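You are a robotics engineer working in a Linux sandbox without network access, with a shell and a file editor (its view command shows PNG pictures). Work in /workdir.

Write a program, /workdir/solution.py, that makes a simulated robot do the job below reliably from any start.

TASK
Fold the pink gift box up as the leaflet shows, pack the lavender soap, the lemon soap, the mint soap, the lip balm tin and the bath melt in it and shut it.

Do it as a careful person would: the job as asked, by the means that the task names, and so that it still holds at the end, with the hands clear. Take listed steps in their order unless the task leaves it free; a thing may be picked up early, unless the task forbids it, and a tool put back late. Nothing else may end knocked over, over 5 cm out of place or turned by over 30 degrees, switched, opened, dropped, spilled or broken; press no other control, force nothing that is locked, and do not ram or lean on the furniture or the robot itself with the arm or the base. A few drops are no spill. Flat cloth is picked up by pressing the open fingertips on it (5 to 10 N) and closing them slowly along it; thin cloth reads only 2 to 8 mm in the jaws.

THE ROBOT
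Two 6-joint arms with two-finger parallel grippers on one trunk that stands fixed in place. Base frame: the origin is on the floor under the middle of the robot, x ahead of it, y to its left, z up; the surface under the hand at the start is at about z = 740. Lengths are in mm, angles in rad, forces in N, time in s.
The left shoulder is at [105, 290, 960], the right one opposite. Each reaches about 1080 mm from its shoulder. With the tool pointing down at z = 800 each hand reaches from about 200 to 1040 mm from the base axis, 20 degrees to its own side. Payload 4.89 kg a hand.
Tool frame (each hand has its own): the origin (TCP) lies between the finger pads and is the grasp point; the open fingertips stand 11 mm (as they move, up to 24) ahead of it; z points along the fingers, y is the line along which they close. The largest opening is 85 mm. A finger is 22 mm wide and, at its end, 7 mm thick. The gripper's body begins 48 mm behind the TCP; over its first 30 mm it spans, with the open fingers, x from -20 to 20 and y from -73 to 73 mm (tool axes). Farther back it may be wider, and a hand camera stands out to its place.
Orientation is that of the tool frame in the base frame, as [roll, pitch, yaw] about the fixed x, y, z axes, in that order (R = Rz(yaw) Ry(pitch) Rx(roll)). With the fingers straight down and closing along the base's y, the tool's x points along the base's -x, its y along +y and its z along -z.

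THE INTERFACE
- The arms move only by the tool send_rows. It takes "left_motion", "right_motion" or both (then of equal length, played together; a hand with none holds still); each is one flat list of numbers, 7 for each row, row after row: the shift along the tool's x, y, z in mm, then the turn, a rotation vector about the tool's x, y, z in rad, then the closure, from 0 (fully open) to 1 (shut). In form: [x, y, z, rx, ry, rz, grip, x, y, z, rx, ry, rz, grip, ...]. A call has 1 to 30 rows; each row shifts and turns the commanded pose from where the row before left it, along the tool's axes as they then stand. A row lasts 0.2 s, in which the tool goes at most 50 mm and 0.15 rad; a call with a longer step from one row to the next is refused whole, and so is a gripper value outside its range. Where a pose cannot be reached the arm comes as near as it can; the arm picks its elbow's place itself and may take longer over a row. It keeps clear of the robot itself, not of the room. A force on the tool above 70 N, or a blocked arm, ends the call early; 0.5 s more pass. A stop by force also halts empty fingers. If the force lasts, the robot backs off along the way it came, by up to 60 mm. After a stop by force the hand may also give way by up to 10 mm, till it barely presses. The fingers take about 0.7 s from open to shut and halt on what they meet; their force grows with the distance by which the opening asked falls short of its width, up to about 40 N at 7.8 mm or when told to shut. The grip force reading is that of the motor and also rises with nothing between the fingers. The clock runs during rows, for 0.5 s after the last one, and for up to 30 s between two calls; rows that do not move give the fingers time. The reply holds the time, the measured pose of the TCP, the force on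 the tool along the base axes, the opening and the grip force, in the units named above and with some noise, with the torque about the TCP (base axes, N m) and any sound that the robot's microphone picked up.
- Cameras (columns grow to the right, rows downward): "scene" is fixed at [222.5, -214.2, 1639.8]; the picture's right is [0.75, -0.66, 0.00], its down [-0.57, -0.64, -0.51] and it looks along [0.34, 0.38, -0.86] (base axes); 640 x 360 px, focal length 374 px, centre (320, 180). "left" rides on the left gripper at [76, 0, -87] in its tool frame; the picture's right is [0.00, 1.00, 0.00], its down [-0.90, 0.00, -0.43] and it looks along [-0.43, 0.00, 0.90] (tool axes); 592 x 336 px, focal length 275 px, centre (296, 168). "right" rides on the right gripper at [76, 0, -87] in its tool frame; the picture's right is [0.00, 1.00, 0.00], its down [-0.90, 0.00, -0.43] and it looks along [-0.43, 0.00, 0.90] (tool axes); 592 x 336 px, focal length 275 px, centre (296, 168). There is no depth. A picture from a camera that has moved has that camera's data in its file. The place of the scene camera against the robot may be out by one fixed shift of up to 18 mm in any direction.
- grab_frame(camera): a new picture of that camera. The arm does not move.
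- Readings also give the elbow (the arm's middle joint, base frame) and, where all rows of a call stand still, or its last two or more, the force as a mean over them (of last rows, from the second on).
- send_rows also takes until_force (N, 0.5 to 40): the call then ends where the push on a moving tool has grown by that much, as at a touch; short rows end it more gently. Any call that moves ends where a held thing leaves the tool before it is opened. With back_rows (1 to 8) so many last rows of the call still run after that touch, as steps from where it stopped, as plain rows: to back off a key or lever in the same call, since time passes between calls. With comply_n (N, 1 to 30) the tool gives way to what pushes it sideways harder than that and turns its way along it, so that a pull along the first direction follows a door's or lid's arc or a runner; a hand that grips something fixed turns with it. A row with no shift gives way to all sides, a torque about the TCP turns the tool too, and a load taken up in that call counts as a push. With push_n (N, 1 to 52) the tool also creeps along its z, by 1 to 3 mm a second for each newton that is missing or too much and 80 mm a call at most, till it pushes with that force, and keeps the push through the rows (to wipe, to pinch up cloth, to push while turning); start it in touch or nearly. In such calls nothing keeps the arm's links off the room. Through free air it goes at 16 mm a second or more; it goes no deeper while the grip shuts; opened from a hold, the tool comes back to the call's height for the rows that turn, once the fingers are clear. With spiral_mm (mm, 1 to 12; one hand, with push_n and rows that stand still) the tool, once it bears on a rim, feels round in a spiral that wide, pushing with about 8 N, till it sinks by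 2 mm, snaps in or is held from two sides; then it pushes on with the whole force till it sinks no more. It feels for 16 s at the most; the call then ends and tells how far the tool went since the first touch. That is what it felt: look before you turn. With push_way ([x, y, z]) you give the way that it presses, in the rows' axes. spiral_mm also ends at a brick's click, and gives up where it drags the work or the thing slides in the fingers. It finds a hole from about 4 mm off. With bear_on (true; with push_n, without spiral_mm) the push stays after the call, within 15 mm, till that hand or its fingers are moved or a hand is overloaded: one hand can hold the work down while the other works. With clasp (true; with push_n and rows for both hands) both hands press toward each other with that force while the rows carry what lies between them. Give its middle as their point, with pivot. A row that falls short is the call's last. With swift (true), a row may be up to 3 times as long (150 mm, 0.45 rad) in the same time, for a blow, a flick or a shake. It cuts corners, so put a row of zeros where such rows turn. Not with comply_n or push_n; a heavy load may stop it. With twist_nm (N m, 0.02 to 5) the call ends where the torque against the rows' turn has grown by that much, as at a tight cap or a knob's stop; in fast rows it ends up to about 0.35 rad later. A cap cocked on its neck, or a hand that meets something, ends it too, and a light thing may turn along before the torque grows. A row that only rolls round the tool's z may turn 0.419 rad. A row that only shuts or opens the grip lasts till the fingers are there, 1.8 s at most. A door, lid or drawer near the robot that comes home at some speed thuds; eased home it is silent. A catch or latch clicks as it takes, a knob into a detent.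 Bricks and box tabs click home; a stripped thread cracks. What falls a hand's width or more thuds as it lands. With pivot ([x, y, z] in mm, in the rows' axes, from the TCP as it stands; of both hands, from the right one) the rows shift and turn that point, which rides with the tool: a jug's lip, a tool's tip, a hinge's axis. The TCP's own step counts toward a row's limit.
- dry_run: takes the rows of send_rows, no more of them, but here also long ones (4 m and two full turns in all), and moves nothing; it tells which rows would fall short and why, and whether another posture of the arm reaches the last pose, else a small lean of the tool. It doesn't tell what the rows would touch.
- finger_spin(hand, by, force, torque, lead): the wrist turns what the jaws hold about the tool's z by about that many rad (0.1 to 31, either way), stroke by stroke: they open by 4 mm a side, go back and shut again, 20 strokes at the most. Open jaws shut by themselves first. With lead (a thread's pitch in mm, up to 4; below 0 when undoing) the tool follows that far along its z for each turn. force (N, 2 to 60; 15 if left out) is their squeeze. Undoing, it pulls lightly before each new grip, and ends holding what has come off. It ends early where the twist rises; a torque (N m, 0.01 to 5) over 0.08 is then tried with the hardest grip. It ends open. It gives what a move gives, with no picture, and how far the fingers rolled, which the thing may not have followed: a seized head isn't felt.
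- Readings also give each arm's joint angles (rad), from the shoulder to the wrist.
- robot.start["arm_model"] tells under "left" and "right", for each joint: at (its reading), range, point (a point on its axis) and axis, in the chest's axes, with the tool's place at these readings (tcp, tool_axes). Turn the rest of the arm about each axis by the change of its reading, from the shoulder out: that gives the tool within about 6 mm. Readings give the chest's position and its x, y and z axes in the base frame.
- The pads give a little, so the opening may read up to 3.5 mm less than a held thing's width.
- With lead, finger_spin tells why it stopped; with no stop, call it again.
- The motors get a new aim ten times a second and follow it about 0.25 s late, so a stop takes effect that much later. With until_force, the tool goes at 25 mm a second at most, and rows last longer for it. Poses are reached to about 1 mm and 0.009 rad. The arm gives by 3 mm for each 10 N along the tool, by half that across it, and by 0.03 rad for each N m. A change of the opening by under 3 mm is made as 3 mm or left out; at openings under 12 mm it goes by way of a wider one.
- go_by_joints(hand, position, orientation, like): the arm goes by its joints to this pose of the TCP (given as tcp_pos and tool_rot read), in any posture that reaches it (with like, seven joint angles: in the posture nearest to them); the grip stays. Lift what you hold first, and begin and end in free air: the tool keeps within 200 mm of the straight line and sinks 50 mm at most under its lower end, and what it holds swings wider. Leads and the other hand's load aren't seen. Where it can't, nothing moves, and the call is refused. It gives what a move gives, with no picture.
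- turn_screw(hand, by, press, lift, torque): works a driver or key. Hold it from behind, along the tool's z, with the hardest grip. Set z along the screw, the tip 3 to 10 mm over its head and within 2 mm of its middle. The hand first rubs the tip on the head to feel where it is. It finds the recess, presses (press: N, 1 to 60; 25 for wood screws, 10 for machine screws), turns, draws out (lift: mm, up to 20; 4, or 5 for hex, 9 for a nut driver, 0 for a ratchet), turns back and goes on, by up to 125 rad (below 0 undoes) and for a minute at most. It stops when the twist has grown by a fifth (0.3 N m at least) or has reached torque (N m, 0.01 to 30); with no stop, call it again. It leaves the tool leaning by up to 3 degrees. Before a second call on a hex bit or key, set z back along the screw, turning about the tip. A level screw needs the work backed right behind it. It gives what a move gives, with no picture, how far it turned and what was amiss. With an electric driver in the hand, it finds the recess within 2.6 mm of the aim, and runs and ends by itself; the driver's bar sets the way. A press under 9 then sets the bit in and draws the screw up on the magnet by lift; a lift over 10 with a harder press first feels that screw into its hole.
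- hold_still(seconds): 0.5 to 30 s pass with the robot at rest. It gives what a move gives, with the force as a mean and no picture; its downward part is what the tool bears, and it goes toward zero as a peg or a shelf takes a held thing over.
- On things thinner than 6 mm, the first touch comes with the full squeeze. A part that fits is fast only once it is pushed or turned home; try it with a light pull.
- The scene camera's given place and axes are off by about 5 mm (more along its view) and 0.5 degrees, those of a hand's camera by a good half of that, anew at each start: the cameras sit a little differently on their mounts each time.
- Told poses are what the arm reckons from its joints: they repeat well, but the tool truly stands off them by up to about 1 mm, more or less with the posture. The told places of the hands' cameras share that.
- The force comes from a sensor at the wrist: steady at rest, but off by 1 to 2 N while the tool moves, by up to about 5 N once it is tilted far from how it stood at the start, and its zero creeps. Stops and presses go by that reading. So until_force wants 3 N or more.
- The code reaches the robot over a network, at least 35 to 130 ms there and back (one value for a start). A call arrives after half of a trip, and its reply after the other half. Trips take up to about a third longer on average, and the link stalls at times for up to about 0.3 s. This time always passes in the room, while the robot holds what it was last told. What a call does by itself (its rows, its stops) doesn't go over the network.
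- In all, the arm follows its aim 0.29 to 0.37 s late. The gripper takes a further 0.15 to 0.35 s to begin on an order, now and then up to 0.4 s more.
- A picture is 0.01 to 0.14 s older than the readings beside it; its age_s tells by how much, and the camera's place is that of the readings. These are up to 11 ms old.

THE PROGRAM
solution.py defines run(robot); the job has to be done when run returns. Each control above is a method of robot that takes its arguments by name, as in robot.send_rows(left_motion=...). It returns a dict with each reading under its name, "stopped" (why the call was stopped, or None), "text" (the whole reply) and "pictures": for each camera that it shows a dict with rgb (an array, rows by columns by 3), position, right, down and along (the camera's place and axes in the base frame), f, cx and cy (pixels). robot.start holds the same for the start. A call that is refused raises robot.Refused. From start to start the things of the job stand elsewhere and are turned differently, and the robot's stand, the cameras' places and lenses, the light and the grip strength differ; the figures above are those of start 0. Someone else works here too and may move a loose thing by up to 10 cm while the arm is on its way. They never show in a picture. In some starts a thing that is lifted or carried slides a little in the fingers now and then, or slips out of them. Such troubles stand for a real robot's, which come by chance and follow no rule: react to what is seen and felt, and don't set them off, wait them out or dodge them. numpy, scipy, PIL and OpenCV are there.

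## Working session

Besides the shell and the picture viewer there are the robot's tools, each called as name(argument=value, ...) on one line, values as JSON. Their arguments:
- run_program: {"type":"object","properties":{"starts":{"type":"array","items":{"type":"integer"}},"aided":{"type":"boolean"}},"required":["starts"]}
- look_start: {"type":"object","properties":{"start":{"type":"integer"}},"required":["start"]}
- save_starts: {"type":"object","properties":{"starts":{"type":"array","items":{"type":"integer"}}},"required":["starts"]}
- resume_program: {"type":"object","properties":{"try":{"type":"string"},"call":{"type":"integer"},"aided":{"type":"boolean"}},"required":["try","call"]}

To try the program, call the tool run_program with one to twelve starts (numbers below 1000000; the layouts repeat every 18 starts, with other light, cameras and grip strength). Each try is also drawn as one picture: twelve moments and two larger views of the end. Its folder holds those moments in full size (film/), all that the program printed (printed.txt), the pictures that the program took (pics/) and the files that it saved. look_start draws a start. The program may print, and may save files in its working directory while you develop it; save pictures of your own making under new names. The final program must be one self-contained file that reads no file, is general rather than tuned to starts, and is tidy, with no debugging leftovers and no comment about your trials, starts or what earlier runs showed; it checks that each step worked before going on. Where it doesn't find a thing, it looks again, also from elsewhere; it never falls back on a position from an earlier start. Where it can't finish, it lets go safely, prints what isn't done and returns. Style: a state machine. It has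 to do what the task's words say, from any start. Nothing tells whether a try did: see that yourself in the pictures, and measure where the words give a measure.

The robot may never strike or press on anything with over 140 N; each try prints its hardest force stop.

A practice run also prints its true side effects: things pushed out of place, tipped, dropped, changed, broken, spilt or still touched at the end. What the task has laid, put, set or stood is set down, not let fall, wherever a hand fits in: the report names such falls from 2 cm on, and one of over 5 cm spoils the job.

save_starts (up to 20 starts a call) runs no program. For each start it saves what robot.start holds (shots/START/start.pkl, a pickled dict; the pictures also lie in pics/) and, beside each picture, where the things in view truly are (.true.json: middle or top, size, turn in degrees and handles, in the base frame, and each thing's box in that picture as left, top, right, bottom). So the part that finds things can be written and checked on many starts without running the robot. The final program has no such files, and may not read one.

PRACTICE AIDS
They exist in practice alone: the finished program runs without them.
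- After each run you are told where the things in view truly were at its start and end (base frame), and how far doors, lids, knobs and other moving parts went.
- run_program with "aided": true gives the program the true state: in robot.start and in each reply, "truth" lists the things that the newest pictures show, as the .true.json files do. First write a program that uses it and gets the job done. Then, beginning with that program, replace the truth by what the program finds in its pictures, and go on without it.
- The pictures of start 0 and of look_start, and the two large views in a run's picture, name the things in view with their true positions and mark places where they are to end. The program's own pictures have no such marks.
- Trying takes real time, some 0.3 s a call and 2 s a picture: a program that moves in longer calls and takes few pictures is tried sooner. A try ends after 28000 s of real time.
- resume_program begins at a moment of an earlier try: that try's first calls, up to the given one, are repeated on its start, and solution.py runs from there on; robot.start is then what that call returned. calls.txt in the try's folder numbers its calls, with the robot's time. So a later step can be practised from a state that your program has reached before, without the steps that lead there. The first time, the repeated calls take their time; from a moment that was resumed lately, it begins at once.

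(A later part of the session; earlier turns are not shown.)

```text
truly, at the start (base frame, mm): pink gift box middle [446.0, 214.0, 741.0], turned -78.0 degrees; lavender soap middle [334.0, -142.0, 753.0], turned -69.0 degrees; pink gift box inside top [448.0, 215.0, 743.0], turned -78.0 degrees; lemon soap middle [363.0, -219.0, 753.0], turned -69.0 degrees; mint soap middle [394.0, -120.0, 753.0], turned -69.0 degrees; lip balm tin middle [425.0, -197.0, 753.0], turned -69.0 degrees; bath melt middle [468.0, -134.0, 753.0], turned -69.0 degrees; pink gift box back wall middle [545.0, 236.0, 741.0], turned to -0.0 degrees (shut 90.0, open 0.0); pink gift box right back ear middle [569.0, 123.0, 741.0], turned to 0.0 degrees (shut 90.0, open 0.0); pink gift box left back ear middle [520.0, 348.0, 741.0], turned to 0.0 degrees (shut 90.0, open 0.0); pink gift box lid middle [638.0, 256.0, 741.0], turned to 0.0 degrees (shut 90.0, open 0.0); pink gift box right side middle [471.0, 101.0, 741.0], turned to 0.0 degrees (shut 90.0, open 0.0); pink gift box left side middle [422.0, 327.0, 741.0], turned to 0.0 degrees (shut 90.0, open 0.0); pink gift box right lid wing middle [663.0, 154.0, 741.0], turned to 0.0 degrees (shut 90.0, open 0.0); pink gift box front wall middle [348.0, 193.0, 741.0], turned to -0.0 degrees (shut 90.0, open 0.0); pink gift box left lid wing middle [619.0, 360.0, 741.0], turned to 0.0 degrees (shut 90.0, open 0.0)
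truly, at the end (base frame, mm): pink gift box left lid wing middle [444.0, 254.0, 769.0], turned to 97.7 degrees (shut 90.0, open 0.0); pink gift box right lid wing middle [502.0, 95.0, 769.0], turned to 97.0 degrees (shut 90.0, open 0.0); pink gift box left side middle [439.0, 260.0, 766.0], turned to 89.5 degrees (shut 90.0, open 0.0); pink gift box right side middle [502.0, 87.0, 766.0], turned to 89.4 degrees (shut 90.0, open 0.0); pink gift box lid middle [475.0, 175.0, 787.0], turned to 92.4 degrees (shut 90.0, open 0.0); pink gift box wall top middle [401.0, 148.0, 790.0], turned to 80.8 degrees (shut 90.0, open 0.0); pink gift box back wall middle [542.0, 200.0, 766.0], turned to 89.3 degrees (shut 90.0, open 0.0); pink gift box lid flap middle [408.0, 151.0, 766.0], turned to 87.7 degrees (shut 90.0, open 0.0); pink gift box inner wall middle [405.0, 149.0, 767.0], turned to 98.2 degrees (shut 90.0, open 0.0); pink gift box front wall middle [398.0, 147.0, 766.0], turned to 89.5 degrees (shut 90.0, open 0.0); white treat tray middle [410.0, -156.0, 747.0], turned -69.0 degrees; gift box leaflet middle [927.0, 92.0, 873.0], turned -88.0 degrees
truly, parts that move: pink gift box back wall turns from 90 (shut) to 0 (open) degrees: -0 at the start, -0 to 90.5 on the way, 89.3 at the end; pink gift box right back ear turns from 90 (shut) to 0 (open) degrees: 0 at the start, -74.6 to 161.9 on the way, 89.5 at the end; pink gift box left back ear turns from 90 (shut) to 0 (open) degrees: 0 at the start, -74.8 to 162 on the way, 89.5 at the end; pink gift box lid turns from 90 (shut) to 0 (open) degrees: 0 at the start, 0 to 92.4 on the way, 92.4 at the end; pink gift box right side turns from 90 (shut) to 0 (open) degrees: 0 at the start, 0 to 159.7 on the way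, 89.4 at the end; pink gift box left side turns from 90 (shut) to 0 (open) degrees: 0 at the start, 0 to 159.7 on the way, 89.5 at the end; pink gift box right lid wing turns from 90 (shut) to 0 (open) degrees: 0 at the start, 0 to 171.3 on the way, 97 at the end; pink gift box front wall turns from 90 (shut) to 0 (open) degrees: -0 at the start, -0 to 90.6 on the way, 89.5 at the end

start 7: the program ran to its end; ended at 593 s after 269 calls; force stops 0; side effects: none; picture: runs/031_start7/film.png
truly, at the start (base frame, mm): pink gift box middle [514.0, 164.0, 741.0], turned -2.0 degrees; lavender soap middle [553.0, -291.0, 753.0], turned 84.0 degrees; pink gift box inside top [514.0, 166.0, 743.0], turned -2.0 degrees; lemon soap middle [562.0, -209.0, 753.0], turned 84.0 degrees; mint soap middle [490.0, -284.0, 753.0], turned 84.0 degrees; lip balm tin middle [497.0, -201.0, 753.0], turned 84.0 degrees; bath melt middle [430.0, -237.0, 753.0], turned 84.0 degrees; white treat tray middle [494.0, -244.0, 747.0], turned 84.0 degrees; yellow towel middle [624.0, -524.0, 765.0], its own corners [[664.0, -464.0, 747.0], [724.0, -597.0, 757.0], [621.0, -566.0, 813.0], [540.0, -464.0, 747.0]], 30% lying open; pink gift box front wall middle [511.0, 63.0, 741.0], turned to -0.0 degrees (shut 90.0, open 0.0); pink gift box right side middle [630.0, 160.0, 741.0], turned to 0.0 degrees (shut 90.0, open 0.0); pink gift box wall top middle [510.0, 36.0, 741.0], turned to -0.0 degrees (shut 90.0, open 0.0); pink gift box right front ear middle [626.0, 57.0, 741.0], turned to -0.0 degrees (shut 90.0, open 0.0); small towel tub middle [650.0, -525.0, 762.0], turned -90.0 degrees; pink gift box inner wall middle [509.0, 9.0, 741.0], turned to 0.0 degrees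 (shut 90.0, open 0.0); pink gift box back wall middle [517.0, 265.0, 741.0], turned to -0.0 degrees (shut 90.0, open 0.0)
truly, at the end (base frame, mm): pink gift box left lid wing middle [425.0, 191.0, 769.0], turned to 98.0 degrees (shut 90.0, open 0.0); pink gift box right lid wing middle [483.0, 33.0, 769.0], turned to 97.4 degrees (shut 90.0, open 0.0); pink gift box left side middle [419.0, 196.0, 766.0], turned to 90.5 degrees (shut 90.0, open 0.0); pink gift box right side middle [482.0, 25.0, 766.0], turned to 89.5 degrees (shut 90.0, open 0.0); pink gift box lid middle [457.0, 113.0, 787.0], turned to 93.7 degrees (shut 90.0, open 0.0); pink gift box wall top middle [381.0, 85.0, 790.0], turned to 81.1 degrees (shut 90.0, open 0.0); pink gift box back wall middle [523.0, 137.0, 766.0], turned to 88.1 degrees (shut 90.0, open 0.0); pink gift box lid flap middle [389.0, 88.0, 765.0], turned to 86.2 degrees (shut 90.0, open 0.0); pink gift box inner wall middle [385.0, 87.0, 767.0], turned to 97.9 degrees (shut 90.0, open 0.0); pink gift box front wall middle [378.0, 84.0, 766.0], turned to 89.5 degrees (shut 90.0, open 0.0); white treat tray middle [494.0, -244.0, 747.0], turned 84.0 degrees; gift box leaflet middle [914.0, 81.0, 873.0], turned -84.0 degrees
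truly, parts that move: pink gift box front wall turns from 90 (shut) to 0 (open) degrees: -0 at the start, -0.1 to 90.5 on the way, 89.5 at the end; pink gift box right side turns from 90 (shut) to 0 (open) degrees: 0 at the start, 0 to 158.9 on the way, 89.5 at the end; pink gift box wall top turns from 90 (shut) to 0 (open) degrees: -0 at the start, -0 to 81.2 on the way, 81.1 at the end; pink gift box right front ear turns from 90 (shut) to 0 (open) degrees: -0 at the start, -72 to 163.2 on the way, 89.6 at the end; pink gift box inner wall turns from 90 (shut) to 0 (open) degrees: 0 at the start, 0 to 127.1 on the way, 97.9 at the end; pink gift box back wall turns from 90 (shut) to 0 (open) degrees: -0 at the start, -0.3 to 90.5 on the way, 88.1 at the end; pink gift box lid turns from 90 (shut) to 0 (open) degrees: 0 at the start, 0 to 93.7 on the way, 93.7 at the end; pink gift box right back ear turns from 90 (shut) to 0 (open) degrees: 0 at the start, -71.9 to 162.9 on the way, 89.4 at the end

start 8: the program ran to its end; ended at 583 s after 261 calls; force stops 0; side effects: none; picture: runs/031_start8/film.png
truly, at the start (base frame, mm): pink gift box middle [531.0, 132.0, 741.0], turned -97.0 degrees; lavender soap middle [644.0, -142.0, 753.0], turned 147.0 degrees; pink gift box inside top [533.0, 132.0, 743.0], turned -97.0 degrees; lemon soap middle [575.0, -97.0, 753.0], turned 147.0 degrees; mint soap middle [610.0, -196.0, 753.0], turned 147.0 degrees; lip balm tin middle [539.0, -152.0, 753.0], turned 147.0 degrees; bath melt middle [541.0, -228.0, 753.0], turned 147.0 degrees; pink gift box left back ear middle [644.0, 235.0, 741.0], turned to 0.0 degrees (shut 90.0, open 0.0); pink gift box back wall middle [632.0, 120.0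, 741.0], turned to -0.0 degrees (shut 90.0, open 0.0); pink gift box left lid wing middle [742.0, 214.0, 741.0], turned to 0.0 degrees (shut 90.0, open 0.0); pink gift box left side middle [545.0, 247.0, 741.0], turned to 0.0 degrees (shut 90.0, open 0.0); pink gift box lid middle [726.0, 109.0, 741.0], turned to 0.0 degrees (shut 90.0, open 0.0); pink gift box right back ear middle [618.0, 6.0, 741.0], turned to 0.0 degrees (shut 90.0, open 0.0); pink gift box lid flap middle [817.0, 99.0, 741.0], turned to 0.0 degrees (shut 90.0, open 0.0); pink gift box right lid wing middle [717.0, 4.0, 741.0], turned to 0.0 degrees (shut 90.0, open 0.0); pink gift box left front ear middle [443.0, 259.0, 741.0], turned to -0.0 degrees (shut 90.0, open 0.0)
truly, at the end (base frame, mm): pink gift box left lid wing middle [471.0, 251.0, 768.0], turned to 97.9 degrees (shut 90.0, open 0.0); pink gift box right lid wing middle [533.0, 94.0, 768.0], turned to 97.6 degrees (shut 90.0, open 0.0); pink gift box left side middle [465.0, 257.0, 766.0], turned to 89.5 degrees (shut 90.0, open 0.0); pink gift box right side middle [532.0, 86.0, 766.0], turned to 89.6 degrees (shut 90.0, open 0.0); pink gift box lid middle [504.0, 173.0, 786.0], turned to 93.7 degrees (shut 90.0, open 0.0); pink gift box wall top middle [430.0, 145.0, 790.0], turned to 80.3 degrees (shut 90.0, open 0.0); pink gift box back wall middle [570.0, 199.0, 766.0], turned to 88.9 degrees (shut 90.0, open 0.0); pink gift box inner wall middle [434.0, 146.0, 767.0], turned to 98.8 degrees (shut 90.0, open 0.0); pink gift box lid flap middle [437.0, 147.0, 763.0], turned to 86.2 degrees (shut 90.0, open 0.0); pink gift box front wall middle [427.0, 143.0, 766.0], turned to 89.5 degrees (shut 90.0, open 0.0); white treat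 tray middle [576.0, -174.0, 747.0], turned 147.0 degrees; gift box leaflet middle [959.0, 167.0, 873.0], turned -100.0 degrees
truly, parts that move: pink gift box left back ear turns from 90 (shut) to 0 (open) degrees: 0 at the start, -74.1 to 163.9 on the way, 89.5 at the end; pink gift box back wall turns from 90 (shut) to 0 (open) degrees: -0 at the start, -0.2 to 90.5 on the way, 88.9 at the end; pink gift box left lid wing turns from 90 (shut) to 0 (open) degrees: 0 at the start, 0 to 172 on the way, 97.9 at the end; pink gift box left side turns from 90 (shut) to 0 (open) degrees: 0 at the start, 0 to 159.5 on the way, 89.5 at the end; pink gift box lid turns from 90 (shut) to 0 (open) degrees: 0 at the start, 0 to 93.7 on the way, 93.7 at the end; pink gift box right back ear turns from 90 (shut) to 0 (open) degrees: 0 at the start, -72.4 to 160.3 on the way, 90.2 at the end; pink gift box lid flap turns from 90 (shut) to 0 (open) degrees: 0 at the start, 0 to 118.2 on the way, 86.2 at the end; pink gift box right lid wing turns from 90 (shut) to 0 (open) degrees: 0 at the start, 0 to 172 on the way, 97.6 at the end

start 9: the program ran to its end; ended at 632 s after 283 calls; force stops 0; side effects: none; picture: runs/031_start9/film.png
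truly, at the start (base frame, mm): pink gift box middle [454.0, 233.0, 741.0], turned 14.0 degrees; lavender soap middle [345.0, -61.0, 753.0], turned -72.0 degrees; pink gift box inside top [453.0, 235.0, 743.0], turned 14.0 degrees; lemon soap middle [370.0, -139.0, 753.0], turned -72.0 degrees; mint soap middle [405.0, -41.0, 753.0], turned -72.0 degrees; lip balm tin middle [433.0, -119.0, 753.0], turned -72.0 degrees; bath melt middle [479.0, -59.0, 753.0], turned -72.0 degrees; pink gift box right back ear middle [541.0, 358.0, 741.0], turned to 0.0 degrees (shut 90.0, open 0.0); yellow towel middle [624.0, -374.0, 765.0], its own corners [[664.0, -315.0, 747.0], [724.0, -447.0, 757.0], [620.0, -417.0, 813.0], [540.0, -315.0, 747.0]], 30% lying open; pink gift box right side middle [566.0, 261.0, 741.0], turned to 0.0 degrees (shut 90.0, open 0.0); pink gift box right lid wing middle [507.0, 452.0, 741.0], turned to 0.0 degrees (shut 90.0, open 0.0); small towel tub middle [650.0, -375.0, 762.0], turned -90.0 degrees; gift box leaflet middle [928.0, 307.0, 873.0], turned -94.0 degrees; white treat tray middle [418.0, -79.0, 747.0], turned -72.0 degrees; pink gift box right front ear middle [591.0, 162.0, 741.0], turned to -0.0 degrees (shut 90.0, open 0.0); pink gift box back wall middle [429.0, 331.0, 741.0], turned to -0.0 degrees (shut 90.0, open 0.0)
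truly, at the end (base frame, mm): pink gift box right lid wing middle [473.0, 125.0, 770.0], turned to 97.4 degrees (shut 90.0, open 0.0); pink gift box left lid wing middle [413.0, 283.0, 770.0], turned to 97.4 degrees (shut 90.0, open 0.0); pink gift box right side middle [471.0, 117.0, 766.0], turned to 89.6 degrees (shut 90.0, open 0.0); pink gift box left side middle [406.0, 288.0, 766.0], turned to 89.5 degrees (shut 90.0, open 0.0); pink gift box lid middle [445.0, 205.0, 788.0], turned to 93.8 degrees (shut 90.0, open 0.0); pink gift box wall top middle [370.0, 176.0, 790.0], turned to 80.7 degrees (shut 90.0, open 0.0); pink gift box back wall middle [511.0, 230.0, 766.0], turned to 87.5 degrees (shut 90.0, open 0.0); pink gift box lid flap middle [378.0, 179.0, 767.0], turned to 85.9 degrees (shut 90.0, open 0.0); pink gift box inner wall middle [374.0, 178.0, 767.0], turned to 98.3 degrees (shut 90.0, open 0.0); pink gift box front wall middle [367.0, 175.0, 766.0], turned to 89.5 degrees (shut 90.0, open 0.0); white treat tray middle [419.0, -84.0, 747.0], turned -72.0 degrees
truly, parts that move: pink gift box right back ear turns from 90 (shut) to 0 (open) degrees: 0 at the start, -70.6 to 162.1 on the way, 89.4 at the end; pink gift box right side turns from 90 (shut) to 0 (open) degrees: 0 at the start, 0 to 158.4 on the way, 89.6 at the end; pink gift box right lid wing turns from 90 (shut) to 0 (open) degrees: 0 at the start, 0 to 172 on the way, 97.4 at the end; pink gift box right front ear turns from 90 (shut) to 0 (open) degrees: -0 at the start, -70.6 to 161.5 on the way, 89.6 at the end; pink gift box back wall turns from 90 (shut) to 0 (open) degrees: -0 at the start, -0.1 to 90.5 on the way, 87.5 at the end; pink gift box front wall turns from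 90 (shut) to 0 (open) degrees: -0 at the start, -0 to 90.5 on the way, 89.5 at the end; pink gift box lid turns from 90 (shut) to 0 (open) degrees: 0 at the start, 0 to 93.8 on the way, 93.8 at the end; pink gift box wall top turns from 90 (shut) to 0 (open) degrees: -0 at the start, -0 to 80.8 on the way, 80.7 at the end

start 11: the program ran to its end; ended at 557 s after 258 calls; force stops 0; side effects: none; picture: runs/031_start11/film.png
truly, at the start (base frame, mm): pink gift box middle [453.0, 192.0, 741.0], turned -105.0 degrees; lavender soap middle [451.0, -79.0, 753.0], turned -153.0 degrees; pink gift box inside top [455.0, 192.0, 743.0], turned -105.0 degrees; lemon soap middle [377.0, -115.0, 753.0], turned -153.0 degrees; mint soap middle [479.0, -136.0, 753.0], turned -153.0 degrees; lip balm tin middle [406.0, -175.0, 753.0], turned -153.0 degrees; bath melt middle [472.0, -211.0, 753.0], turned -153.0 degrees; yellow towel middle [624.0, -424.0, 765.0], its own corners [[664.0, -364.0, 747.0], [724.0, -497.0, 757.0], [621.0, -466.0, 813.0], [540.0, -364.0, 747.0]], 30% lying open; pink gift box left back ear middle [579.0, 279.0, 741.0], turned to 0.0 degrees (shut 90.0, open 0.0); small towel tub middle [650.0, -425.0, 762.0], turned -90.0 degrees; pink gift box left lid wing middle [673.0, 244.0, 741.0], turned to 0.0 degrees (shut 90.0, open 0.0); pink gift box back wall middle [551.0, 167.0, 741.0], turned to -0.0 degrees (shut 90.0, open 0.0); pink gift box lid middle [643.0, 143.0, 741.0], turned to 0.0 degrees (shut 90.0, open 0.0); white treat tray middle [444.0, -154.0, 747.0], turned -153.0 degrees; pink gift box left side middle [483.0, 304.0, 741.0], turned to 0.0 degrees (shut 90.0, open 0.0); pink gift box lid flap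 middle [731.0, 120.0, 741.0], turned to 0.0 degrees (shut 90.0, open 0.0)
truly, at the end (base frame, mm): pink gift box left lid wing middle [441.0, 272.0, 769.0], turned to 95.8 degrees (shut 90.0, open 0.0); pink gift box right lid wing middle [501.0, 113.0, 769.0], turned to 97.8 degrees (shut 90.0, open 0.0); pink gift box left side middle [435.0, 277.0, 766.0], turned to 89.4 degrees (shut 90.0, open 0.0); pink gift box right side middle [500.0, 105.0, 766.0], turned to 89.4 degrees (shut 90.0, open 0.0); pink gift box lid middle [473.0, 193.0, 787.0], turned to 93.2 degrees (shut 90.0, open 0.0); pink gift box wall top middle [399.0, 165.0, 790.0], turned to 80.1 degrees (shut 90.0, open 0.0); pink gift box back wall middle [540.0, 219.0, 766.0], turned to 88.4 degrees (shut 90.0, open 0.0); pink gift box lid flap middle [406.0, 168.0, 766.0], turned to 86.7 degrees (shut 90.0, open 0.0); pink gift box inner wall middle [402.0, 166.0, 767.0], turned to 99.0 degrees (shut 90.0, open 0.0); pink gift box front wall middle [396.0, 164.0, 766.0], turned to 89.5 degrees (shut 90.0, open 0.0); white treat tray middle [444.0, -154.0, 747.0], turned -153.0 degrees; gift box leaflet middle [927.0, 208.0, 873.0], turned -90.0 degrees
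truly, parts that move: pink gift box left back ear turns from 90 (shut) to 0 (open) degrees: 0 at the start, -75.3 to 163.2 on the way, 89.5 at the end; pink gift box left lid wing turns from 90 (shut) to 0 (open) degrees: 0 at the start, 0 to 169.2 on the way, 95.8 at the end; pink gift box back wall turns from 90 (shut) to 0 (open) degrees: -0 at the start, -0.1 to 90.5 on the way, 88.4 at the end; pink gift box lid turns from 90 (shut) to 0 (open) degrees: 0 at the start, 0 to 93.2 on the way, 93.2 at the end; pink gift box left side turns from 90 (shut) to 0 (open) degrees: 0 at the start, 0 to 159.9 on the way, 89.4 at the end; pink gift box lid flap turns from 90 (shut) to 0 (open) degrees: 0 at the start, 0 to 120.5 on the way, 86.7 at the end; pink gift box left front ear turns from 90 (shut) to 0 (open) degrees: -0 at the start, -75.3 to 162.4 on the way, 89.6 at the end; pink gift box right back ear turns from 90 (shut) to 0 (open) degrees: 0 at the start, -72.5 to 160.5 on the way, 90.1 at the end

start 13: the program ran to its end; ended at 691 s after 309 calls; force stops 0; side effects: none; picture: runs/031_start13/film.png
truly, at the start (base frame, mm): pink gift box middle [447.0, 172.0, 741.0], turned -64.0 degrees; lavender soap middle [523.0, -93.0, 753.0], turned 144.0 degrees; pink gift box inside top [448.0, 172.0, 743.0], turned -64.0 degrees; lemon soap middle [457.0, -45.0, 753.0], turned 144.0 degrees; mint soap middle [486.0, -145.0, 753.0], turned 144.0 degrees; lip balm tin middle [417.0, -98.0, 753.0], turned 144.0 degrees; bath melt middle [416.0, -173.0, 753.0], turned 144.0 degrees; yellow towel middle [624.0, -424.0, 765.0], its own corners [[664.0, -365.0, 747.0], [724.0, -497.0, 757.0], [620.0, -467.0, 813.0], [540.0,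 -365.0, 747.0]], 30% lying open; small towel tub middle [650.0, -425.0, 762.0], turned -90.0 degrees; white treat tray middle [453.0, -121.0, 747.0], turned 144.0 degrees; pink gift box back wall middle [537.0, 216.0, 741.0], turned to -0.0 degrees (shut 90.0, open 0.0); pink gift box lid middle [623.0, 258.0, 741.0], turned to 0.0 degrees (shut 90.0, open 0.0); pink gift box left back ear middle [486.0, 319.0, 741.0], turned to 0.0 degrees (shut 90.0, open 0.0); pink gift box left lid wing middle [579.0, 354.0, 741.0], turned to 0.0 degrees (shut 90.0, open 0.0); pink gift box right lid wing middle [672.0, 165.0, 741.0], turned to 0.0 degrees (shut 90.0, open 0.0); pink gift box right back ear middle [587.0, 112.0, 741.0], turned to 0.0 degrees (shut 90.0, open 0.0)
truly, at the end (base frame, mm): pink gift box left lid wing middle [402.0, 236.0, 770.0], turned to 97.8 degrees (shut 90.0, open 0.0); pink gift box right lid wing middle [461.0, 78.0, 770.0], turned to 97.7 degrees (shut 90.0, open 0.0); pink gift box left side middle [397.0, 242.0, 766.0], turned to 89.9 degrees (shut 90.0, open 0.0); pink gift box right side middle [461.0, 70.0, 766.0], turned to 89.3 degrees (shut 90.0, open 0.0); pink gift box lid middle [434.0, 158.0, 788.0], turned to 91.3 degrees (shut 90.0, open 0.0); pink gift box wall top middle [360.0, 130.0, 790.0], turned to 82.1 degrees (shut 90.0, open 0.0); pink gift box back wall middle [501.0, 183.0, 766.0], turned to 89.7 degrees (shut 90.0, open 0.0); pink gift box lid flap middle [367.0, 133.0, 767.0], turned to 88.9 degrees (shut 90.0, open 0.0); pink gift box inner wall middle [364.0, 131.0, 767.0], turned to 97.0 degrees (shut 90.0, open 0.0); pink gift box front wall middle [357.0, 129.0, 766.0], turned to 89.4 degrees (shut 90.0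, open 0.0); white treat tray middle [453.0, -121.0, 747.0], turned 144.0 degrees
truly, parts that move: pink gift box back wall turns from 90 (shut) to 0 (open) degrees: -0 at the start, -0.2 to 90.5 on the way, 89.7 at the end; pink gift box lid turns from 90 (shut) to 0 (open) degrees: 0 at the start, 0 to 91.3 on the way, 91.3 at the end; pink gift box left back ear turns from 90 (shut) to 0 (open) degrees: 0 at the start, -75.1 to 161.7 on the way, 89.6 at the end; pink gift box left lid wing turns from 90 (shut) to 0 (open) degrees: 0 at the start, 0 to 172 on the way, 97.8 at the end; pink gift box right lid wing turns from 90 (shut) to 0 (open) degrees: 0 at the start, 0 to 172 on the way, 97.7 at the end; pink gift box right back ear turns from 90 (shut) to 0 (open) degrees: 0 at the start, -71.8 to 160.9 on the way, 89.6 at the end; pink gift box left side turns from 90 (shut) to 0 (open) degrees: 0 at the start, 0 to 159.8 on the way, 89.9 at the end; pink gift box lid flap turns from 90 (shut) to 0 (open) degrees: 0 at the start, 0 to 118.2 on the way, 88.9 at the end

start 14: the program ran to its end; ended at 599 s after 269 calls; force stops 0; side effects: none; picture: runs/031_start14/film.png
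truly, at the start (base frame, mm): pink gift box middle [480.0, 222.0, 741.0], turned -107.0 degrees; lavender soap middle [339.0, -41.0, 753.0], turned -75.0 degrees; pink gift box inside top [482.0, 222.0, 743.0], turned -107.0 degrees; lemon soap middle [361.0, -120.0, 753.0], turned -75.0 degrees; mint soap middle [401.0, -24.0, 753.0], turned -75.0 degrees; lip balm tin middle [425.0, -103.0, 753.0], turned -75.0 degrees; bath melt middle [473.0, -45.0, 753.0], turned -75.0 degrees; pink gift box left back ear middle [611.0, 302.0, 741.0], turned to 0.0 degrees (shut 90.0, open 0.0); pink gift box right lid wing middle [639.0, 62.0, 741.0], turned to 0.0 degrees (shut 90.0, open 0.0); pink gift box left side middle [515.0, 333.0, 741.0], turned to 0.0 degrees (shut 90.0, open 0.0); white treat tray middle [412.0, -62.0, 747.0], turned -75.0 degrees; pink gift box left lid wing middle [702.0, 263.0, 741.0], turned to 0.0 degrees (shut 90.0, open 0.0); pink gift box right back ear middle [541.0, 82.0, 741.0], turned to 0.0 degrees (shut 90.0, open 0.0); pink gift box left front ear middle [417.0, 363.0, 741.0], turned to -0.0 degrees (shut 90.0, open 0.0); yellow towel middle [624.0, -424.0, 765.0], its own corners [[664.0, -365.0, 747.0], [724.0, -497.0, 757.0], [620.0, -467.0, 813.0], [540.0, -365.0, 747.0]], 30% lying open; pink gift box back wall middle [577.0, 192.0, 741.0], turned to -0.0 degrees (shut 90.0, open 0.0)
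truly, at the end (base frame, mm): pink gift box inside top [440.0, 200.0, 743.0], turned -70.0 degrees; pink gift box left lid wing middle [413.0, 281.0, 770.0], turned to 97.2 degrees (shut 90.0, open 0.0); pink gift box right lid wing middle [472.0, 122.0, 770.0], turned to 97.4 degrees (shut 90.0, open 0.0); pink gift box left side middle [407.0, 285.0, 766.0], turned to 90.3 degrees (shut 90.0, open 0.0); pink gift box right side middle [470.0, 114.0, 766.0], turned to 89.5 degrees (shut 90.0, open 0.0); pink gift box lid middle [445.0, 202.0, 788.0], turned to 93.8 degrees (shut 90.0, open 0.0); pink gift box wall top middle [369.0, 174.0, 790.0], turned to 83.5 degrees (shut 90.0, open 0.0); pink gift box back wall middle [511.0, 226.0, 766.0], turned to 87.5 degrees (shut 90.0, open 0.0); pink gift box lid flap middle [377.0, 177.0, 767.0], turned to 85.9 degrees (shut 90.0, open 0.0); pink gift box inner wall middle [373.0, 176.0, 767.0], turned to 95.6 degrees (shut 90.0, open 0.0); pink gift box front wall middle [366.0, 173.0, 766.0], turned to 89.4 degrees (shut 90.0, open 0.0); white treat tray middle [412.0, -62.0, 747.0], turned -75.0 degrees
truly, parts that move: pink gift box left back ear turns from 90 (shut) to 0 (open) degrees: 0 at the start, -73.6 to 162.4 on the way, 89.4 at the end; pink gift box right lid wing turns from 90 (shut) to 0 (open) degrees: 0 at the start, 0 to 172 on the way, 97.4 at the end; pink gift box left side turns from 90 (shut) to 0 (open) degrees: 0 at the start, 0 to 159.3 on the way, 90.3 at the end; pink gift box left lid wing turns from 90 (shut) to 0 (open) degrees: 0 at the start, 0 to 171.1 on the way, 97.2 at the end; pink gift box right back ear turns from 90 (shut) to 0 (open) degrees: 0 at the start, -71.6 to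 161 on the way, 89.4 at the end; pink gift box left front ear turns from 90 (shut) to 0 (open) degrees: -0 at the start, -73.6 to 161.9 on the way, 89.6 at the end; pink gift box back wall turns from 90 (shut) to 0 (open) degrees: -0 at the start, -0.2 to 90.5 on the way, 87.5 at the end; pink gift box front wall turns from 90 (shut) to 0 (open) degrees: -0 at the start, -0.1 to 90.5 on the way, 89.4 at the end

start 16: the program ran to its end; ended at 522 s after 229 calls; force stops 0; side effects: lavender soap was let fall 3 cm into its place; picture: runs/031_start16/film.png
truly, at the start (base frame, mm): pink gift box middle [451.0, 358.0, 741.0], turned -82.0 degrees; lavender soap middle [422.0, -78.0, 753.0], turned -16.0 degrees; pink gift box inside top [453.0, 358.0, 743.0], turned -82.0 degrees; lemon soap middle [501.0, -100.0, 753.0], turned -16.0 degrees; mint soap middle [440.0, -16.0, 753.0], turned -16.0 degrees; lip balm tin middle [520.0, -37.0, 753.0], turned -16.0 degrees; bath melt middle [496.0, 34.0, 753.0], turned -16.0 degrees; pink gift box back wall middle [551.0, 371.0, 741.0], turned to -0.0 degrees (shut 90.0, open 0.0); pink gift box lid middle [646.0, 384.0, 741.0], turned to 0.0 degrees (shut 90.0, open 0.0); pink gift box right back ear middle [565.0, 257.0, 741.0], turned to 0.0 degrees (shut 90.0, open 0.0); pink gift box right lid wing middle [662.0, 280.0, 741.0], turned to 0.0 degrees (shut 90.0, open 0.0); pink gift box left back ear middle [535.0, 485.0, 741.0], turned to 0.0 degrees (shut 90.0, open 0.0); pink gift box left lid wing middle [635.0, 488.0, 741.0], turned to 0.0 degrees (shut 90.0, open 0.0); pink gift box right side middle [466.0, 243.0, 741.0], turned to 0.0 degrees (shut 90.0, open 0.0); pink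 gift box lid flap middle [736.0, 396.0, 741.0], turned to 0.0 degrees (shut 90.0, open 0.0); pink gift box left side middle [436.0, 473.0, 741.0], turned to 0.0 degrees (shut 90.0, open 0.0)
truly, at the end (base frame, mm): pink gift box middle [439.0, 232.0, 741.0], turned -75.0 degrees; lavender soap middle [424.0, -51.0, 753.0], turned -8.0 degrees; pink gift box inside top [441.0, 233.0, 743.0], turned -75.0 degrees; lemon soap middle [501.0, -101.0, 753.0], turned -16.0 degrees; mint soap middle [439.0, -15.0, 753.0], turned -16.0 degrees; lip balm tin middle [520.0, -37.0, 753.0], turned -16.0 degrees; bath melt middle [496.0, 34.0, 753.0], turned -16.0 degrees; white treat tray middle [478.0, -27.0, 747.0], turned -16.0 degrees; pink gift box right side middle [464.0, 144.0, 766.0], turned to 88.9 degrees (shut 90.0, open 0.0); pink gift box right front ear middle [385.0, 152.0, 766.0], turned to 89.6 degrees (shut 90.0, open 0.0); pink gift box wall top middle [369.0, 213.0, 790.0], turned to 81.4 degrees (shut 90.0, open 0.0); pink gift box right back ear middle [529.0, 190.0, 766.0], turned to 87.4 degrees (shut 90.0, open 0.0); pink gift box inner wall middle [372.0, 214.0, 767.0], turned to 97.7 degrees (shut 90.0, open 0.0); pink gift box front wall middle [365.0, 212.0, 766.0], turned to 89.5 degrees (shut 90.0, open 0.0); pink gift box right lid wing middle [619.0, 194.0, 831.0], turned to 98.4 degrees (shut 90.0, open 0.0); pink gift box left lid wing middle [574.0, 357.0, 831.0], turned to 97.5 degrees (shut 90.0, open 0.0)
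truly, parts that move: pink gift box back wall turns from 90 (shut) to 0 (open) degrees: -0 at the start, -0.2 to 84.6 on the way, 37.6 at the end; pink gift box lid turns from 90 (shut) to 0 (open) degrees: 0 at the start, 0 to 4.7 on the way, 0.1 at the end; pink gift box right back ear turns from 90 (shut) to 0 (open) degrees: 0 at the start, -74.2 to 162.8 on the way, 87.4 at the end; pink gift box right lid wing turns from 90 (shut) to 0 (open) degrees: 0 at the start, 0 to 172 on the way, 98.4 at the end; pink gift box left back ear turns from 90 (shut) to 0 (open) degrees: 0 at the start, -76.1 to 160.4 on the way, 86.2 at the end; pink gift box left lid wing turns from 90 (shut) to 0 (open) degrees: 0 at the start, 0 to 171.2 on the way, 97.5 at the end; pink gift box right side turns from 90 (shut) to 0 (open) degrees: 0 at the start, 0 to 159.5 on the way, 88.9 at the end; pink gift box lid flap turns from 90 (shut) to 0 (open) degrees: 0 at the start, 0 to 117.5 on the way, 64 at the end

start 17: the program ran to its end; ended at 579 s after 258 calls; force stops 0; side effects: none; picture: runs/031_start17/film.png
truly, at the start (base frame, mm): pink gift box middle [464.0, 258.0, 741.0], turned -29.0 degrees; lavender soap middle [519.0, -266.0, 753.0], turned 62.0 degrees; pink gift box inside top [465.0, 259.0, 743.0], turned -29.0 degrees; lemon soap middle [558.0, -193.0, 753.0], turned 62.0 degrees; mint soap middle [463.0, -236.0, 753.0], turned 62.0 degrees; lip balm tin middle [500.0, -162.0, 753.0], turned 62.0 degrees; bath melt middle [425.0, -171.0, 753.0], turned 62.0 degrees; pink gift box right side middle [566.0, 202.0, 741.0], turned to 0.0 degrees (shut 90.0, open 0.0); pink gift box right front ear middle [516.0, 113.0, 741.0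], turned to -0.0 degrees (shut 90.0, open 0.0); pink gift box front wall middle [416.0, 170.0, 741.0], turned to -0.0 degrees (shut 90.0, open 0.0); pink gift box wall top middle [402.0, 146.0, 741.0], turned to -0.0 degrees (shut 90.0, open 0.0); pink gift box right back ear middle [614.0, 290.0, 741.0], turned to 0.0 degrees (shut 90.0, open 0.0); pink gift box inner wall middle [389.0, 122.0, 741.0], turned to 0.0 degrees (shut 90.0, open 0.0); pink gift box back wall middle [513.0, 346.0, 741.0], turned to -0.0 degrees (shut 90.0, open 0.0); white treat tray middle [481.0, -200.0, 747.0], turned 62.0 degrees; pink gift box left side middle [363.0, 314.0, 741.0], turned to 0.0 degrees (shut 90.0, open 0.0)
truly, at the end (base frame, mm): pink gift box right lid wing middle [521.0, 94.0, 769.0], turned to 97.5 degrees (shut 90.0, open 0.0); pink gift box left lid wing middle [411.0, 222.0, 769.0], turned to 97.7 degrees (shut 90.0, open 0.0); pink gift box right side middle [523.0, 86.0, 766.0], turned to 89.4 degrees (shut 90.0, open 0.0); pink gift box left side middle [404.0, 226.0, 766.0], turned to 89.8 degrees (shut 90.0, open 0.0); pink gift box lid middle [468.0, 160.0, 787.0], turned to 93.2 degrees (shut 90.0, open 0.0); pink gift box wall top middle [407.0, 108.0, 790.0], turned to 80.7 degrees (shut 90.0, open 0.0); pink gift box back wall middle [522.0, 206.0, 766.0], turned to 88.8 degrees (shut 90.0, open 0.0); pink gift box inner wall middle [410.0, 111.0, 767.0], turned to 98.4 degrees (shut 90.0, open 0.0); pink gift box lid flap middle [413.0, 113.0, 765.0], turned to 86.8 degrees (shut 90.0, open 0.0); pink gift box front wall middle [405.0, 106.0, 766.0], turned to 89.5 degrees (shut 90.0, open 0.0); gift box leaflet middle [878.0, 166.0, 873.0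], turned -93.0 degrees; white treat tray middle [481.0, -200.0, 747.0], turned 62.0 degrees
truly, parts that move: pink gift box right side turns from 90 (shut) to 0 (open) degrees: 0 at the start, 0 to 158.9 on the way, 89.4 at the end; pink gift box right front ear turns from 90 (shut) to 0 (open) degrees: -0 at the start, -72.1 to 161 on the way, 89.6 at the end; pink gift box front wall turns from 90 (shut) to 0 (open) degrees: -0 at the start, -0.1 to 90.6 on the way, 89.5 at the end; pink gift box wall top turns from 90 (shut) to 0 (open) degrees: -0 at the start, -0 to 80.8 on the way, 80.7 at the end; pink gift box right back ear turns from 90 (shut) to 0 (open) degrees: 0 at the start, -72.1 to 160.5 on the way, 89.5 at the end; pink gift box inner wall turns from 90 (shut) to 0 (open) degrees: 0 at the start, 0 to 124.8 on the way, 98.4 at the end; pink gift box back wall turns from 90 (shut) to 0 (open) degrees: -0 at the start, -0.2 to 90.5 on the way, 88.8 at the end; pink gift box left side turns from 90 (shut) to 0 (open) degrees: 0 at the start, 0 to 159.9 on the way, 89.8 at the end
```

```bash
cd /workdir; for s in 0 1 3 4 7 8 9 11 13 14 16 17; do echo "=== $s"; grep -hE "Setback|Not |folded, packed|Traceback|Error" runs/031_start$s/log.txt; done
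```

```text
=== 0
Setback while packing the things: the lip balm tin is nowhere to be seen.
Setback while packing the things: the lip balm tin is nowhere to be seen.
Setback while packing the things: the lip balm tin is nowhere to be seen.
Setback while packing the things: the lip balm tin is nowhere to be seen.
Setback while packing the things: the lip balm tin is nowhere to be seen.
Not done: packing the things; shutting the lid.
Not packed: lip balm tin, bath melt.
=== 1
Setback while packing the things: the bath melt is nowhere to be seen.
Setback while packing the things: the bath melt is nowhere to be seen.
Setback while packing the things: the bath melt is nowhere to be seen.
Setback while packing the things: the bath melt is nowhere to be seen.
Setback while packing the things: the bath melt is nowhere to be seen.
Not done: packing the things; shutting the lid.
Not packed: bath melt.
=== 3
The box is folded, packed and shut.
=== 4
Setback while packing the things: stopped in row 4 (right hand): the held thing left the tool.
Setback while packing the things: the lip balm tin is not in the fingers.
The box is folded, packed and shut.
=== 7
Setback while folding the lid's wings and flap: the finger came down on something.
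Setback while folding the lid's wings and flap: an arm could not reach.
The box is folded, packed and shut.
=== 8
The box is folded, packed and shut.
=== 9
Setback while packing the things: stopped in row 5 (right hand): the held thing left the tool.
Setback while packing the things: the bath melt is not in the fingers.
The box is folded, packed and shut.
=== 11
The box is folded, packed and shut.
=== 13
Setback while packing the things: the fingers came down on the mint soap.
Setback while packing the things: the lip balm tin is nowhere to be seen.
The box is folded, packed and shut.
=== 14
The box is folded, packed and shut.
=== 16
Setback while packing the things: stopped in row 5 (right hand): the held thing left the tool.
Setback while packing the things: the lavender soap is not in the fingers.
Setback while packing the things: the fingers came down on the lavender soap.
Setback while packing the things: the fingers came down on the lavender soap.
Setback while packing the things: the fingers came down on the lavender soap.
Not done: packing the things; shutting the lid.
Not packed: lavender soap, lemon soap, mint soap, lip balm tin, bath melt.
=== 17
The box is folded, packed and shut.
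```

```bash
cd /workdir && for s in 0 1; do echo "=== $s"; awk '/== PACK/{p=1} p' runs/031_start$s/log.txt | grep -E "FIND|Setback|==|TRACK" | head -60 | cut -c1-150; done
```

```text
=== 0
== PACK after #172
  TRACK #175 ok=1 a=0.91 cpu 0.3 err (-0.7 1.3 0.3) wt=82/89 iw=99/90 rfe=84/90 
  FIND #177 lavender soap r320 err(-0.9 1.8 0.0) 
  FIND #179 lavender soap r110 err(-2.1 0.1 0.0) 
  FIND #181 lavender soap r40 err(-2.0 -0.4 0.0) 
  TRACK #189 ok=1 a=0.91 cpu 0.3 err (-0.5 1.1 0.2) wt=82/89 iw=99/90 rfe=84/90 
  FIND #189 lavender soap r14 err(0.2 1.0 0.0) 
== PACK after #189
  FIND #192 lemon soap r320 None 
  FIND #194 lemon soap r320 err(-1.5 -0.3 0.0) 
  FIND #196 lemon soap r110 err(-2.6 0.5 0.0) 
  FIND #198 lemon soap r40 err(-2.5 -0.1 0.0) 
  TRACK #206 ok=1 a=0.92 cpu 0.3 err (-0.7 1.2 0.2) wt=82/89 iw=99/90 rfe=84/90 
  FIND #206 lavender soap r14 err(0.5 1.0 0.0) 
  FIND #206 lemon soap r14 err(0.3 1.3 0.0) 
== PACK after #206
  FIND #209 mint soap r320 err(-0.9 0.5 0.0) 
  FIND #211 mint soap r110 err(-2.1 -0.2 0.0) 
  FIND #213 mint soap r40 err(-2.1 -0.5 0.0) 
  TRACK #221 ok=1 a=0.92 cpu 0.4 err (-0.5 1.1 0.2) wt=82/89 iw=99/90 rfe=84/90 
  FIND #221 lavender soap r14 err(0.4 1.0 1.0) 
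  FIND #221 lemon soap r14 err(0.5 1.0 0.0) 
  FIND #221 mint soap r14 err(-0.4 1.2 0.0) 
== PACK after #221
  FIND #224 lip balm tin r320 err(-2.7 -0.3 0.0) 
  FIND #226 lip balm tin r110 None 
  FIND #228 lip balm tin r320 err(-1.5 -1.0 0.0) 
  FIND #230 lip balm tin r110 None 
  FIND #232 lip balm tin r320 err(2.5 2.5 0.0) 
  FIND #234 lip balm tin r110 err(1.0 0.5 0.0) 
  FIND #236 lip balm tin r40 None 
  FIND #238 lip balm tin r320 None 
  FIND #240 lip balm tin r320 err(0.0 1.0 0.0) 
  FIND #242 lip balm tin r110 err(1.0 0.0 0.0) 
  FIND #244 lip balm tin r40 None 
  FIND #246 lip balm tin r320 err(0.6 4.2 0.0) 
  FIND #248 lip balm tin r110 None 
Setback while packing the things: the lip balm tin is nowhere to be seen.
  TRACK #252 ok=1 a=0.77 cpu 0.6 err (-0.0 -1.6 0.3) wt=82/89 
== PACK after #252
  FIND #255 lip balm tin r320 err(-1.5 0.0 0.0) 
  FIND #257 lip balm tin r110 err(1.0 0.0 0.0) 
  FIND #259 lip balm tin r40 None 
  FIND #261 lip balm tin r320 err(-1.5 -1.0 0.0) 
  FIND #263 lip balm tin r110 None 
  FIND #265 lip balm tin r320 err(2.5 2.5 0.0) 
  FIND #267 lip balm tin r110 None 
  FIND #269 lip balm tin r320 None 
  FIND #271 lip balm tin r320 err(-0.5 1.5 0.0) 
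  FIND #273 lip balm tin r110 None 
  FIND #275 lip balm tin r320 err(0.5 4.5 0.0) 
  FIND #277 lip balm tin r110 err(1.0 -0.5 0.0) 
  FIND #279 lip balm tin r40 None 
Setback while packing the things: the lip balm tin is nowhere to be seen.
  TRACK #283 ok=1 a=0.78 cpu 0.6 err (-0.3 -1.9 0.2) rfe=84/90 
== PACK after #283
  FIND #286 lip balm tin r320 err(-2.5 0.0 0.0) 
  FIND #288 lip balm tin r110 None 
  FIND #290 lip balm tin r320 err(-1.7 -1.3 0.0) 
  FIND #292 lip balm tin r110 None 
=== 1
== PACK after #162
  TRACK #165 ok=1 a=0.88 cpu 0.4 err (0.9 -0.2 0.3) wt=79/89 iw=99/90 rfe=84/90 
  FIND #167 lavender soap r320 err(0.8 -0.7 -1.0) 
  FIND #169 lavender soap r110 err(-0.8 -1.0 0.0) 
  FIND #171 lavender soap r40 err(-0.8 -1.0 0.0) 
  TRACK #179 ok=1 a=0.88 cpu 0.3 err (1.0 -0.3 0.4) wt=79/89 iw=99/90 rfe=84/90 
  FIND #179 lavender soap r14 err(-0.7 -0.4 0.0) 
== PACK after #179
  FIND #182 lemon soap r320 err(-0.6 -0.5 0.0) 
  FIND #184 lemon soap r110 err(-1.2 -1.2 0.0) 
  FIND #186 lemon soap r40 err(-1.3 -1.1 0.0) 
  TRACK #194 ok=1 a=0.89 cpu 0.3 err (0.7 -0.2 0.3) wt=79/89 iw=99/90 rfe=84/90 
  FIND #194 lavender soap r14 err(-0.6 -0.4 0.0) 
  FIND #194 lemon soap r14 err(-1.0 -0.4 2.0) 
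== PACK after #194
  FIND #197 mint soap r320 err(0.3 0.0 -1.0) 
  FIND #199 mint soap r110 err(-0.8 -0.3 0.0) 
  FIND #201 mint soap r40 err(-0.8 -0.1 0.0) 
  TRACK #209 ok=1 a=0.89 cpu 0.3 err (0.6 -0.4 0.2) wt=79/89 iw=99/90 rfe=84/90 
  FIND #209 lavender soap r14 err(-0.9 0.0 1.0) 
  FIND #209 lemon soap r14 err(-0.8 -0.2 1.0) 
  FIND #209 mint soap r14 err(-1.4 0.1 0.0) 
== PACK after #209
  FIND #212 lip balm tin r320 err(-1.0 0.0 0.0) 
  FIND #214 lip balm tin r110 err(-2.0 -1.5 0.0) 
  FIND #216 lip balm tin r40 err(-1.5 -2.5 0.0) 
  TRACK #224 ok=1 a=0.88 cpu 0.3 err (0.9 -0.3 0.3) wt=79/89 iw=99/90 rfe=84/90 
  FIND #224 lavender soap r14 err(-1.2 -1.1 -2.0) 
  FIND #224 lemon soap r14 err(-1.1 -0.4 1.0) 
  FIND #224 mint soap r14 err(-1.3 -0.2 0.0) 
  FIND #224 lip balm tin r14 err(-1.6 -0.3 0.0) 
== PACK after #224
  FIND #227 bath melt r320 None 
  FIND #229 bath melt r320 None 
  FIND #231 bath melt r320 None 
  FIND #233 bath melt r320 None 
  FIND #235 bath melt r320 None 
  FIND #237 bath melt r320 None 
Setback while packing the things: the bath melt is nowhere to be seen.
  TRACK #241 ok=1 a=0.81 cpu 0.5 err (1.8 -0.2 0.4) wt=79/89 
== PACK after #241
  FIND #244 bath melt r320 None 
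  FIND #246 bath melt r320 None 
  FIND #248 bath melt r320 None 
  FIND #250 bath melt r320 None 
  FIND #252 bath melt r320 None 
  FIND #254 bath melt r320 None 
Setback while packing the things: the bath melt is nowhere to be seen.
  TRACK #258 ok=1 a=0.80 cpu 0.6 err (1.8 -0.4 0.4) wt=79/89 
== PACK after #258
  FIND #261 bath melt r320 None 
  FIND #263 bath melt r320 None 
  FIND #265 bath melt r320 None 
  FIND #267 bath melt r320 None 
  FIND #269 bath melt r320 None 
  FIND #271 bath melt r320 None 
Setback while packing the things: the bath melt is nowhere to be seen.
  TRACK #275 ok=1 a=0.82 cpu 0.6 err (1.6 -0.4 0.3) wt=79/89 
== PACK after #275
  FIND #278 bath melt r320 None 
```

```bash
cd /workdir && echo "=== 16"; awk '/== PACK/{p=1} p' runs/031_start16/log.txt | head -70 | cut -c1-190
```

```text
=== 16
== PACK after #170
#171 419s park l (-359.3 82.1 251.3) F(-1 0 0) w85/0
#172 423s views_from r (1.8 5.2 150.5) F(1 -1 1) w85/0
  TRACK #173 ok=1 a=0.91 cpu 0.3 err (-0.0 0.2 0.5) 
#174 427s views_from r (343.3 -115.5 260.6) F(0 -0 1) w85/0
  FIND #175 lavender soap r320 err(0.4 1.1 1.0) 
#176 429s views_from r (293.0 -98.8 150.3) F(1 -0 0) w85/0
  FIND #177 lavender soap r110 err(0.3 1.6 0.0) 
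#178 430s views_from r (292.3 -98.6 80.6) F(1 -1 1) w85/0
  FIND #179 lavender soap r40 err(0.5 1.8 0.0) 
#180 432s pick r (292.2 -98.4 32.4) F(1 0 0) w45/0
#181 434s pick r (292.2 -98.4 7.9) F(1 -1 1) w45/0
#182 436s pick r (292.2 -98.4 7.9) F(1 -0 1) w34/21
#183 438s put r (196.1 -68.4 42.5) F(1 -0 -0) w29/0 stopped in row 5 (right hand): the held thing left the tool; the commanded pose is now the measured one
Setback while packing the things: stopped in row 5 (right hand): the held thing left the tool.
Setback while packing the things: the lavender soap is not in the fingers.
#184 441s let_go l (-359.7 79.9 251.3) F(-1 0 -0) w85/0 r (196.1 -68.3 200.0) F(1 -1 1) w39/0
#185 446s views_from l (-109.7 29.4 219.7) F(-1 0 0) w85/0 r (110.0 30.6 219.7) F(1 -1 0) w85/0
  TRACK #187 ok=1 a=0.81 cpu 0.5 err (2.1 0.1 0.6) 
== PACK after #187
#188 449s park l (-359.1 81.1 250.3) F(-1 0 -0) w85/0
#189 453s views_from r (1.8 4.8 150.8) F(1 -0 1) w85/0
  TRACK #190 ok=1 a=0.89 cpu 0.3 err (-0.1 0.0 0.5) 
#191 457s views_from r (344.2 -115.1 260.1) F(0 -0 0) w85/0
  FIND #192 lavender soap r320 err(0.6 1.3 0.0) 
#193 459s views_from r (267.9 -89.9 150.3) F(1 -0 1) w85/0
  FIND #194 lavender soap r110 err(0.5 1.8 0.0) 
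#195 461s views_from r (267.4 -90.4 80.0) F(1 -1 1) w85/0
  FIND #196 lavender soap r40 err(0.5 2.2 0.0) 
#197 463s pick r (267.2 -89.7 32.3) F(1 -0 1) w45/0
#198 464s pick r (266.4 -89.3 19.3) F(1 -0 1) w45/0 stopped in row 1 (right hand): the force on the tool changed by as much as was asked; the commanded pose now l
Setback while packing the things: the fingers came down on the lavender soap.
#199 468s let_go l (-359.3 79.1 250.4) F(-1 0 0) w85/0 r (266.5 -89.9 199.7) F(1 -1 0) w55/0
#200 473s views_from l (-110.3 28.5 219.5) F(-2 -0 0) w85/0 r (109.0 30.0 220.0) F(2 -1 0) w85/0
  TRACK #202 ok=1 a=0.80 cpu 0.5 err (1.9 0.3 0.6) 
== PACK after #202
#203 477s park l (-358.9 81.7 250.0) F(-1 1 -1) w85/0
#204 481s views_from r (2.0 5.0 149.4) F(2 0 0) w85/0
  TRACK #205 ok=1 a=0.90 cpu 0.4 err (-0.3 -0.0 0.5) 
#206 484s views_from r (343.5 -116.5 260.3) F(0 -0 0) w85/0
  FIND #207 lavender soap r320 err(0.1 0.9 -1.0) 
#208 487s views_from r (267.2 -91.5 150.3) F(1 -0 1) w85/0
  FIND #209 lavender soap r110 err(0.8 1.7 0.0) 
#210 488s views_from r (267.7 -90.8 80.0) F(1 -1 0) w85/0
  FIND #211 lavender soap r40 err(0.6 2.1 0.0) 
#212 490s pick r (266.8 -90.8 31.8) F(2 -0 0) w45/0
#213 492s pick r (266.3 -90.3 19.7) F(2 -0 2) w45/0 stopped in row 1 (right hand): the force on the tool changed by as much as was asked; the commanded pose now l
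Setback while packing the things: the fingers came down on the lavender soap.
#214 495s let_go l (-359.5 79.6 250.0) F(-0 0 0) w85/0 r (266.6 -90.4 199.3) F(1 -1 1) w55/0
#215 500s views_from l (-110.3 28.8 219.8) F(-1 1 -0) w85/0 r (110.3 31.4 218.3) F(0 -1 1) w85/0
  TRACK #217 ok=1 a=0.81 cpu 0.6 err (2.1 0.3 0.6) 
== PACK after #217
#218 504s park l (-358.8 81.2 249.5) F(-0 -0 -0) w85/0
#219 508s views_from r (3.0 5.4 149.0) F(1 0 1) w85/0
  TRACK #220 ok=1 a=0.91 cpu 0.3 err (-0.4 0.1 0.5) 
#221 512s views_from r (344.9 -115.0 259.4) F(0 -0 0) w85/0
  FIND #222 lavender soap r320 err(0.6 1.2 -1.0) 
#223 514s views_from r (268.3 -89.7 149.0) F(1 -1 1) w85/0
  FIND #224 lavender soap r110 err(0.8 1.8 0.0) 
#225 516s views_from r (268.4 -90.3 79.2) F(1 -1 1) w85/0
  FIND #226 lavender soap r40 err(0.5 2.1 1.0) 
#227 518s pick r (267.3 -90.4 31.0) F(0 -1 1) w45/0
#228 519s pick r (266.5 -89.8 19.6) F(1 -0 2) w45/1 stopped in row 1 (right hand): the force on the tool changed by as much as was asked; the commanded pose now l
Setback while packing the things: the fingers came down on the lavender soap.
#229 522s let_go l (-359.0 79.2 249.6) F(-1 1 0) w85/0 r (266.5 -89.7 199.2) F(1 -1 0) w55/0
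Not done: packing the things; shutting the lid.
Not packed: lavender soap, lemon soap, mint soap, lip balm tin, bath melt.
```

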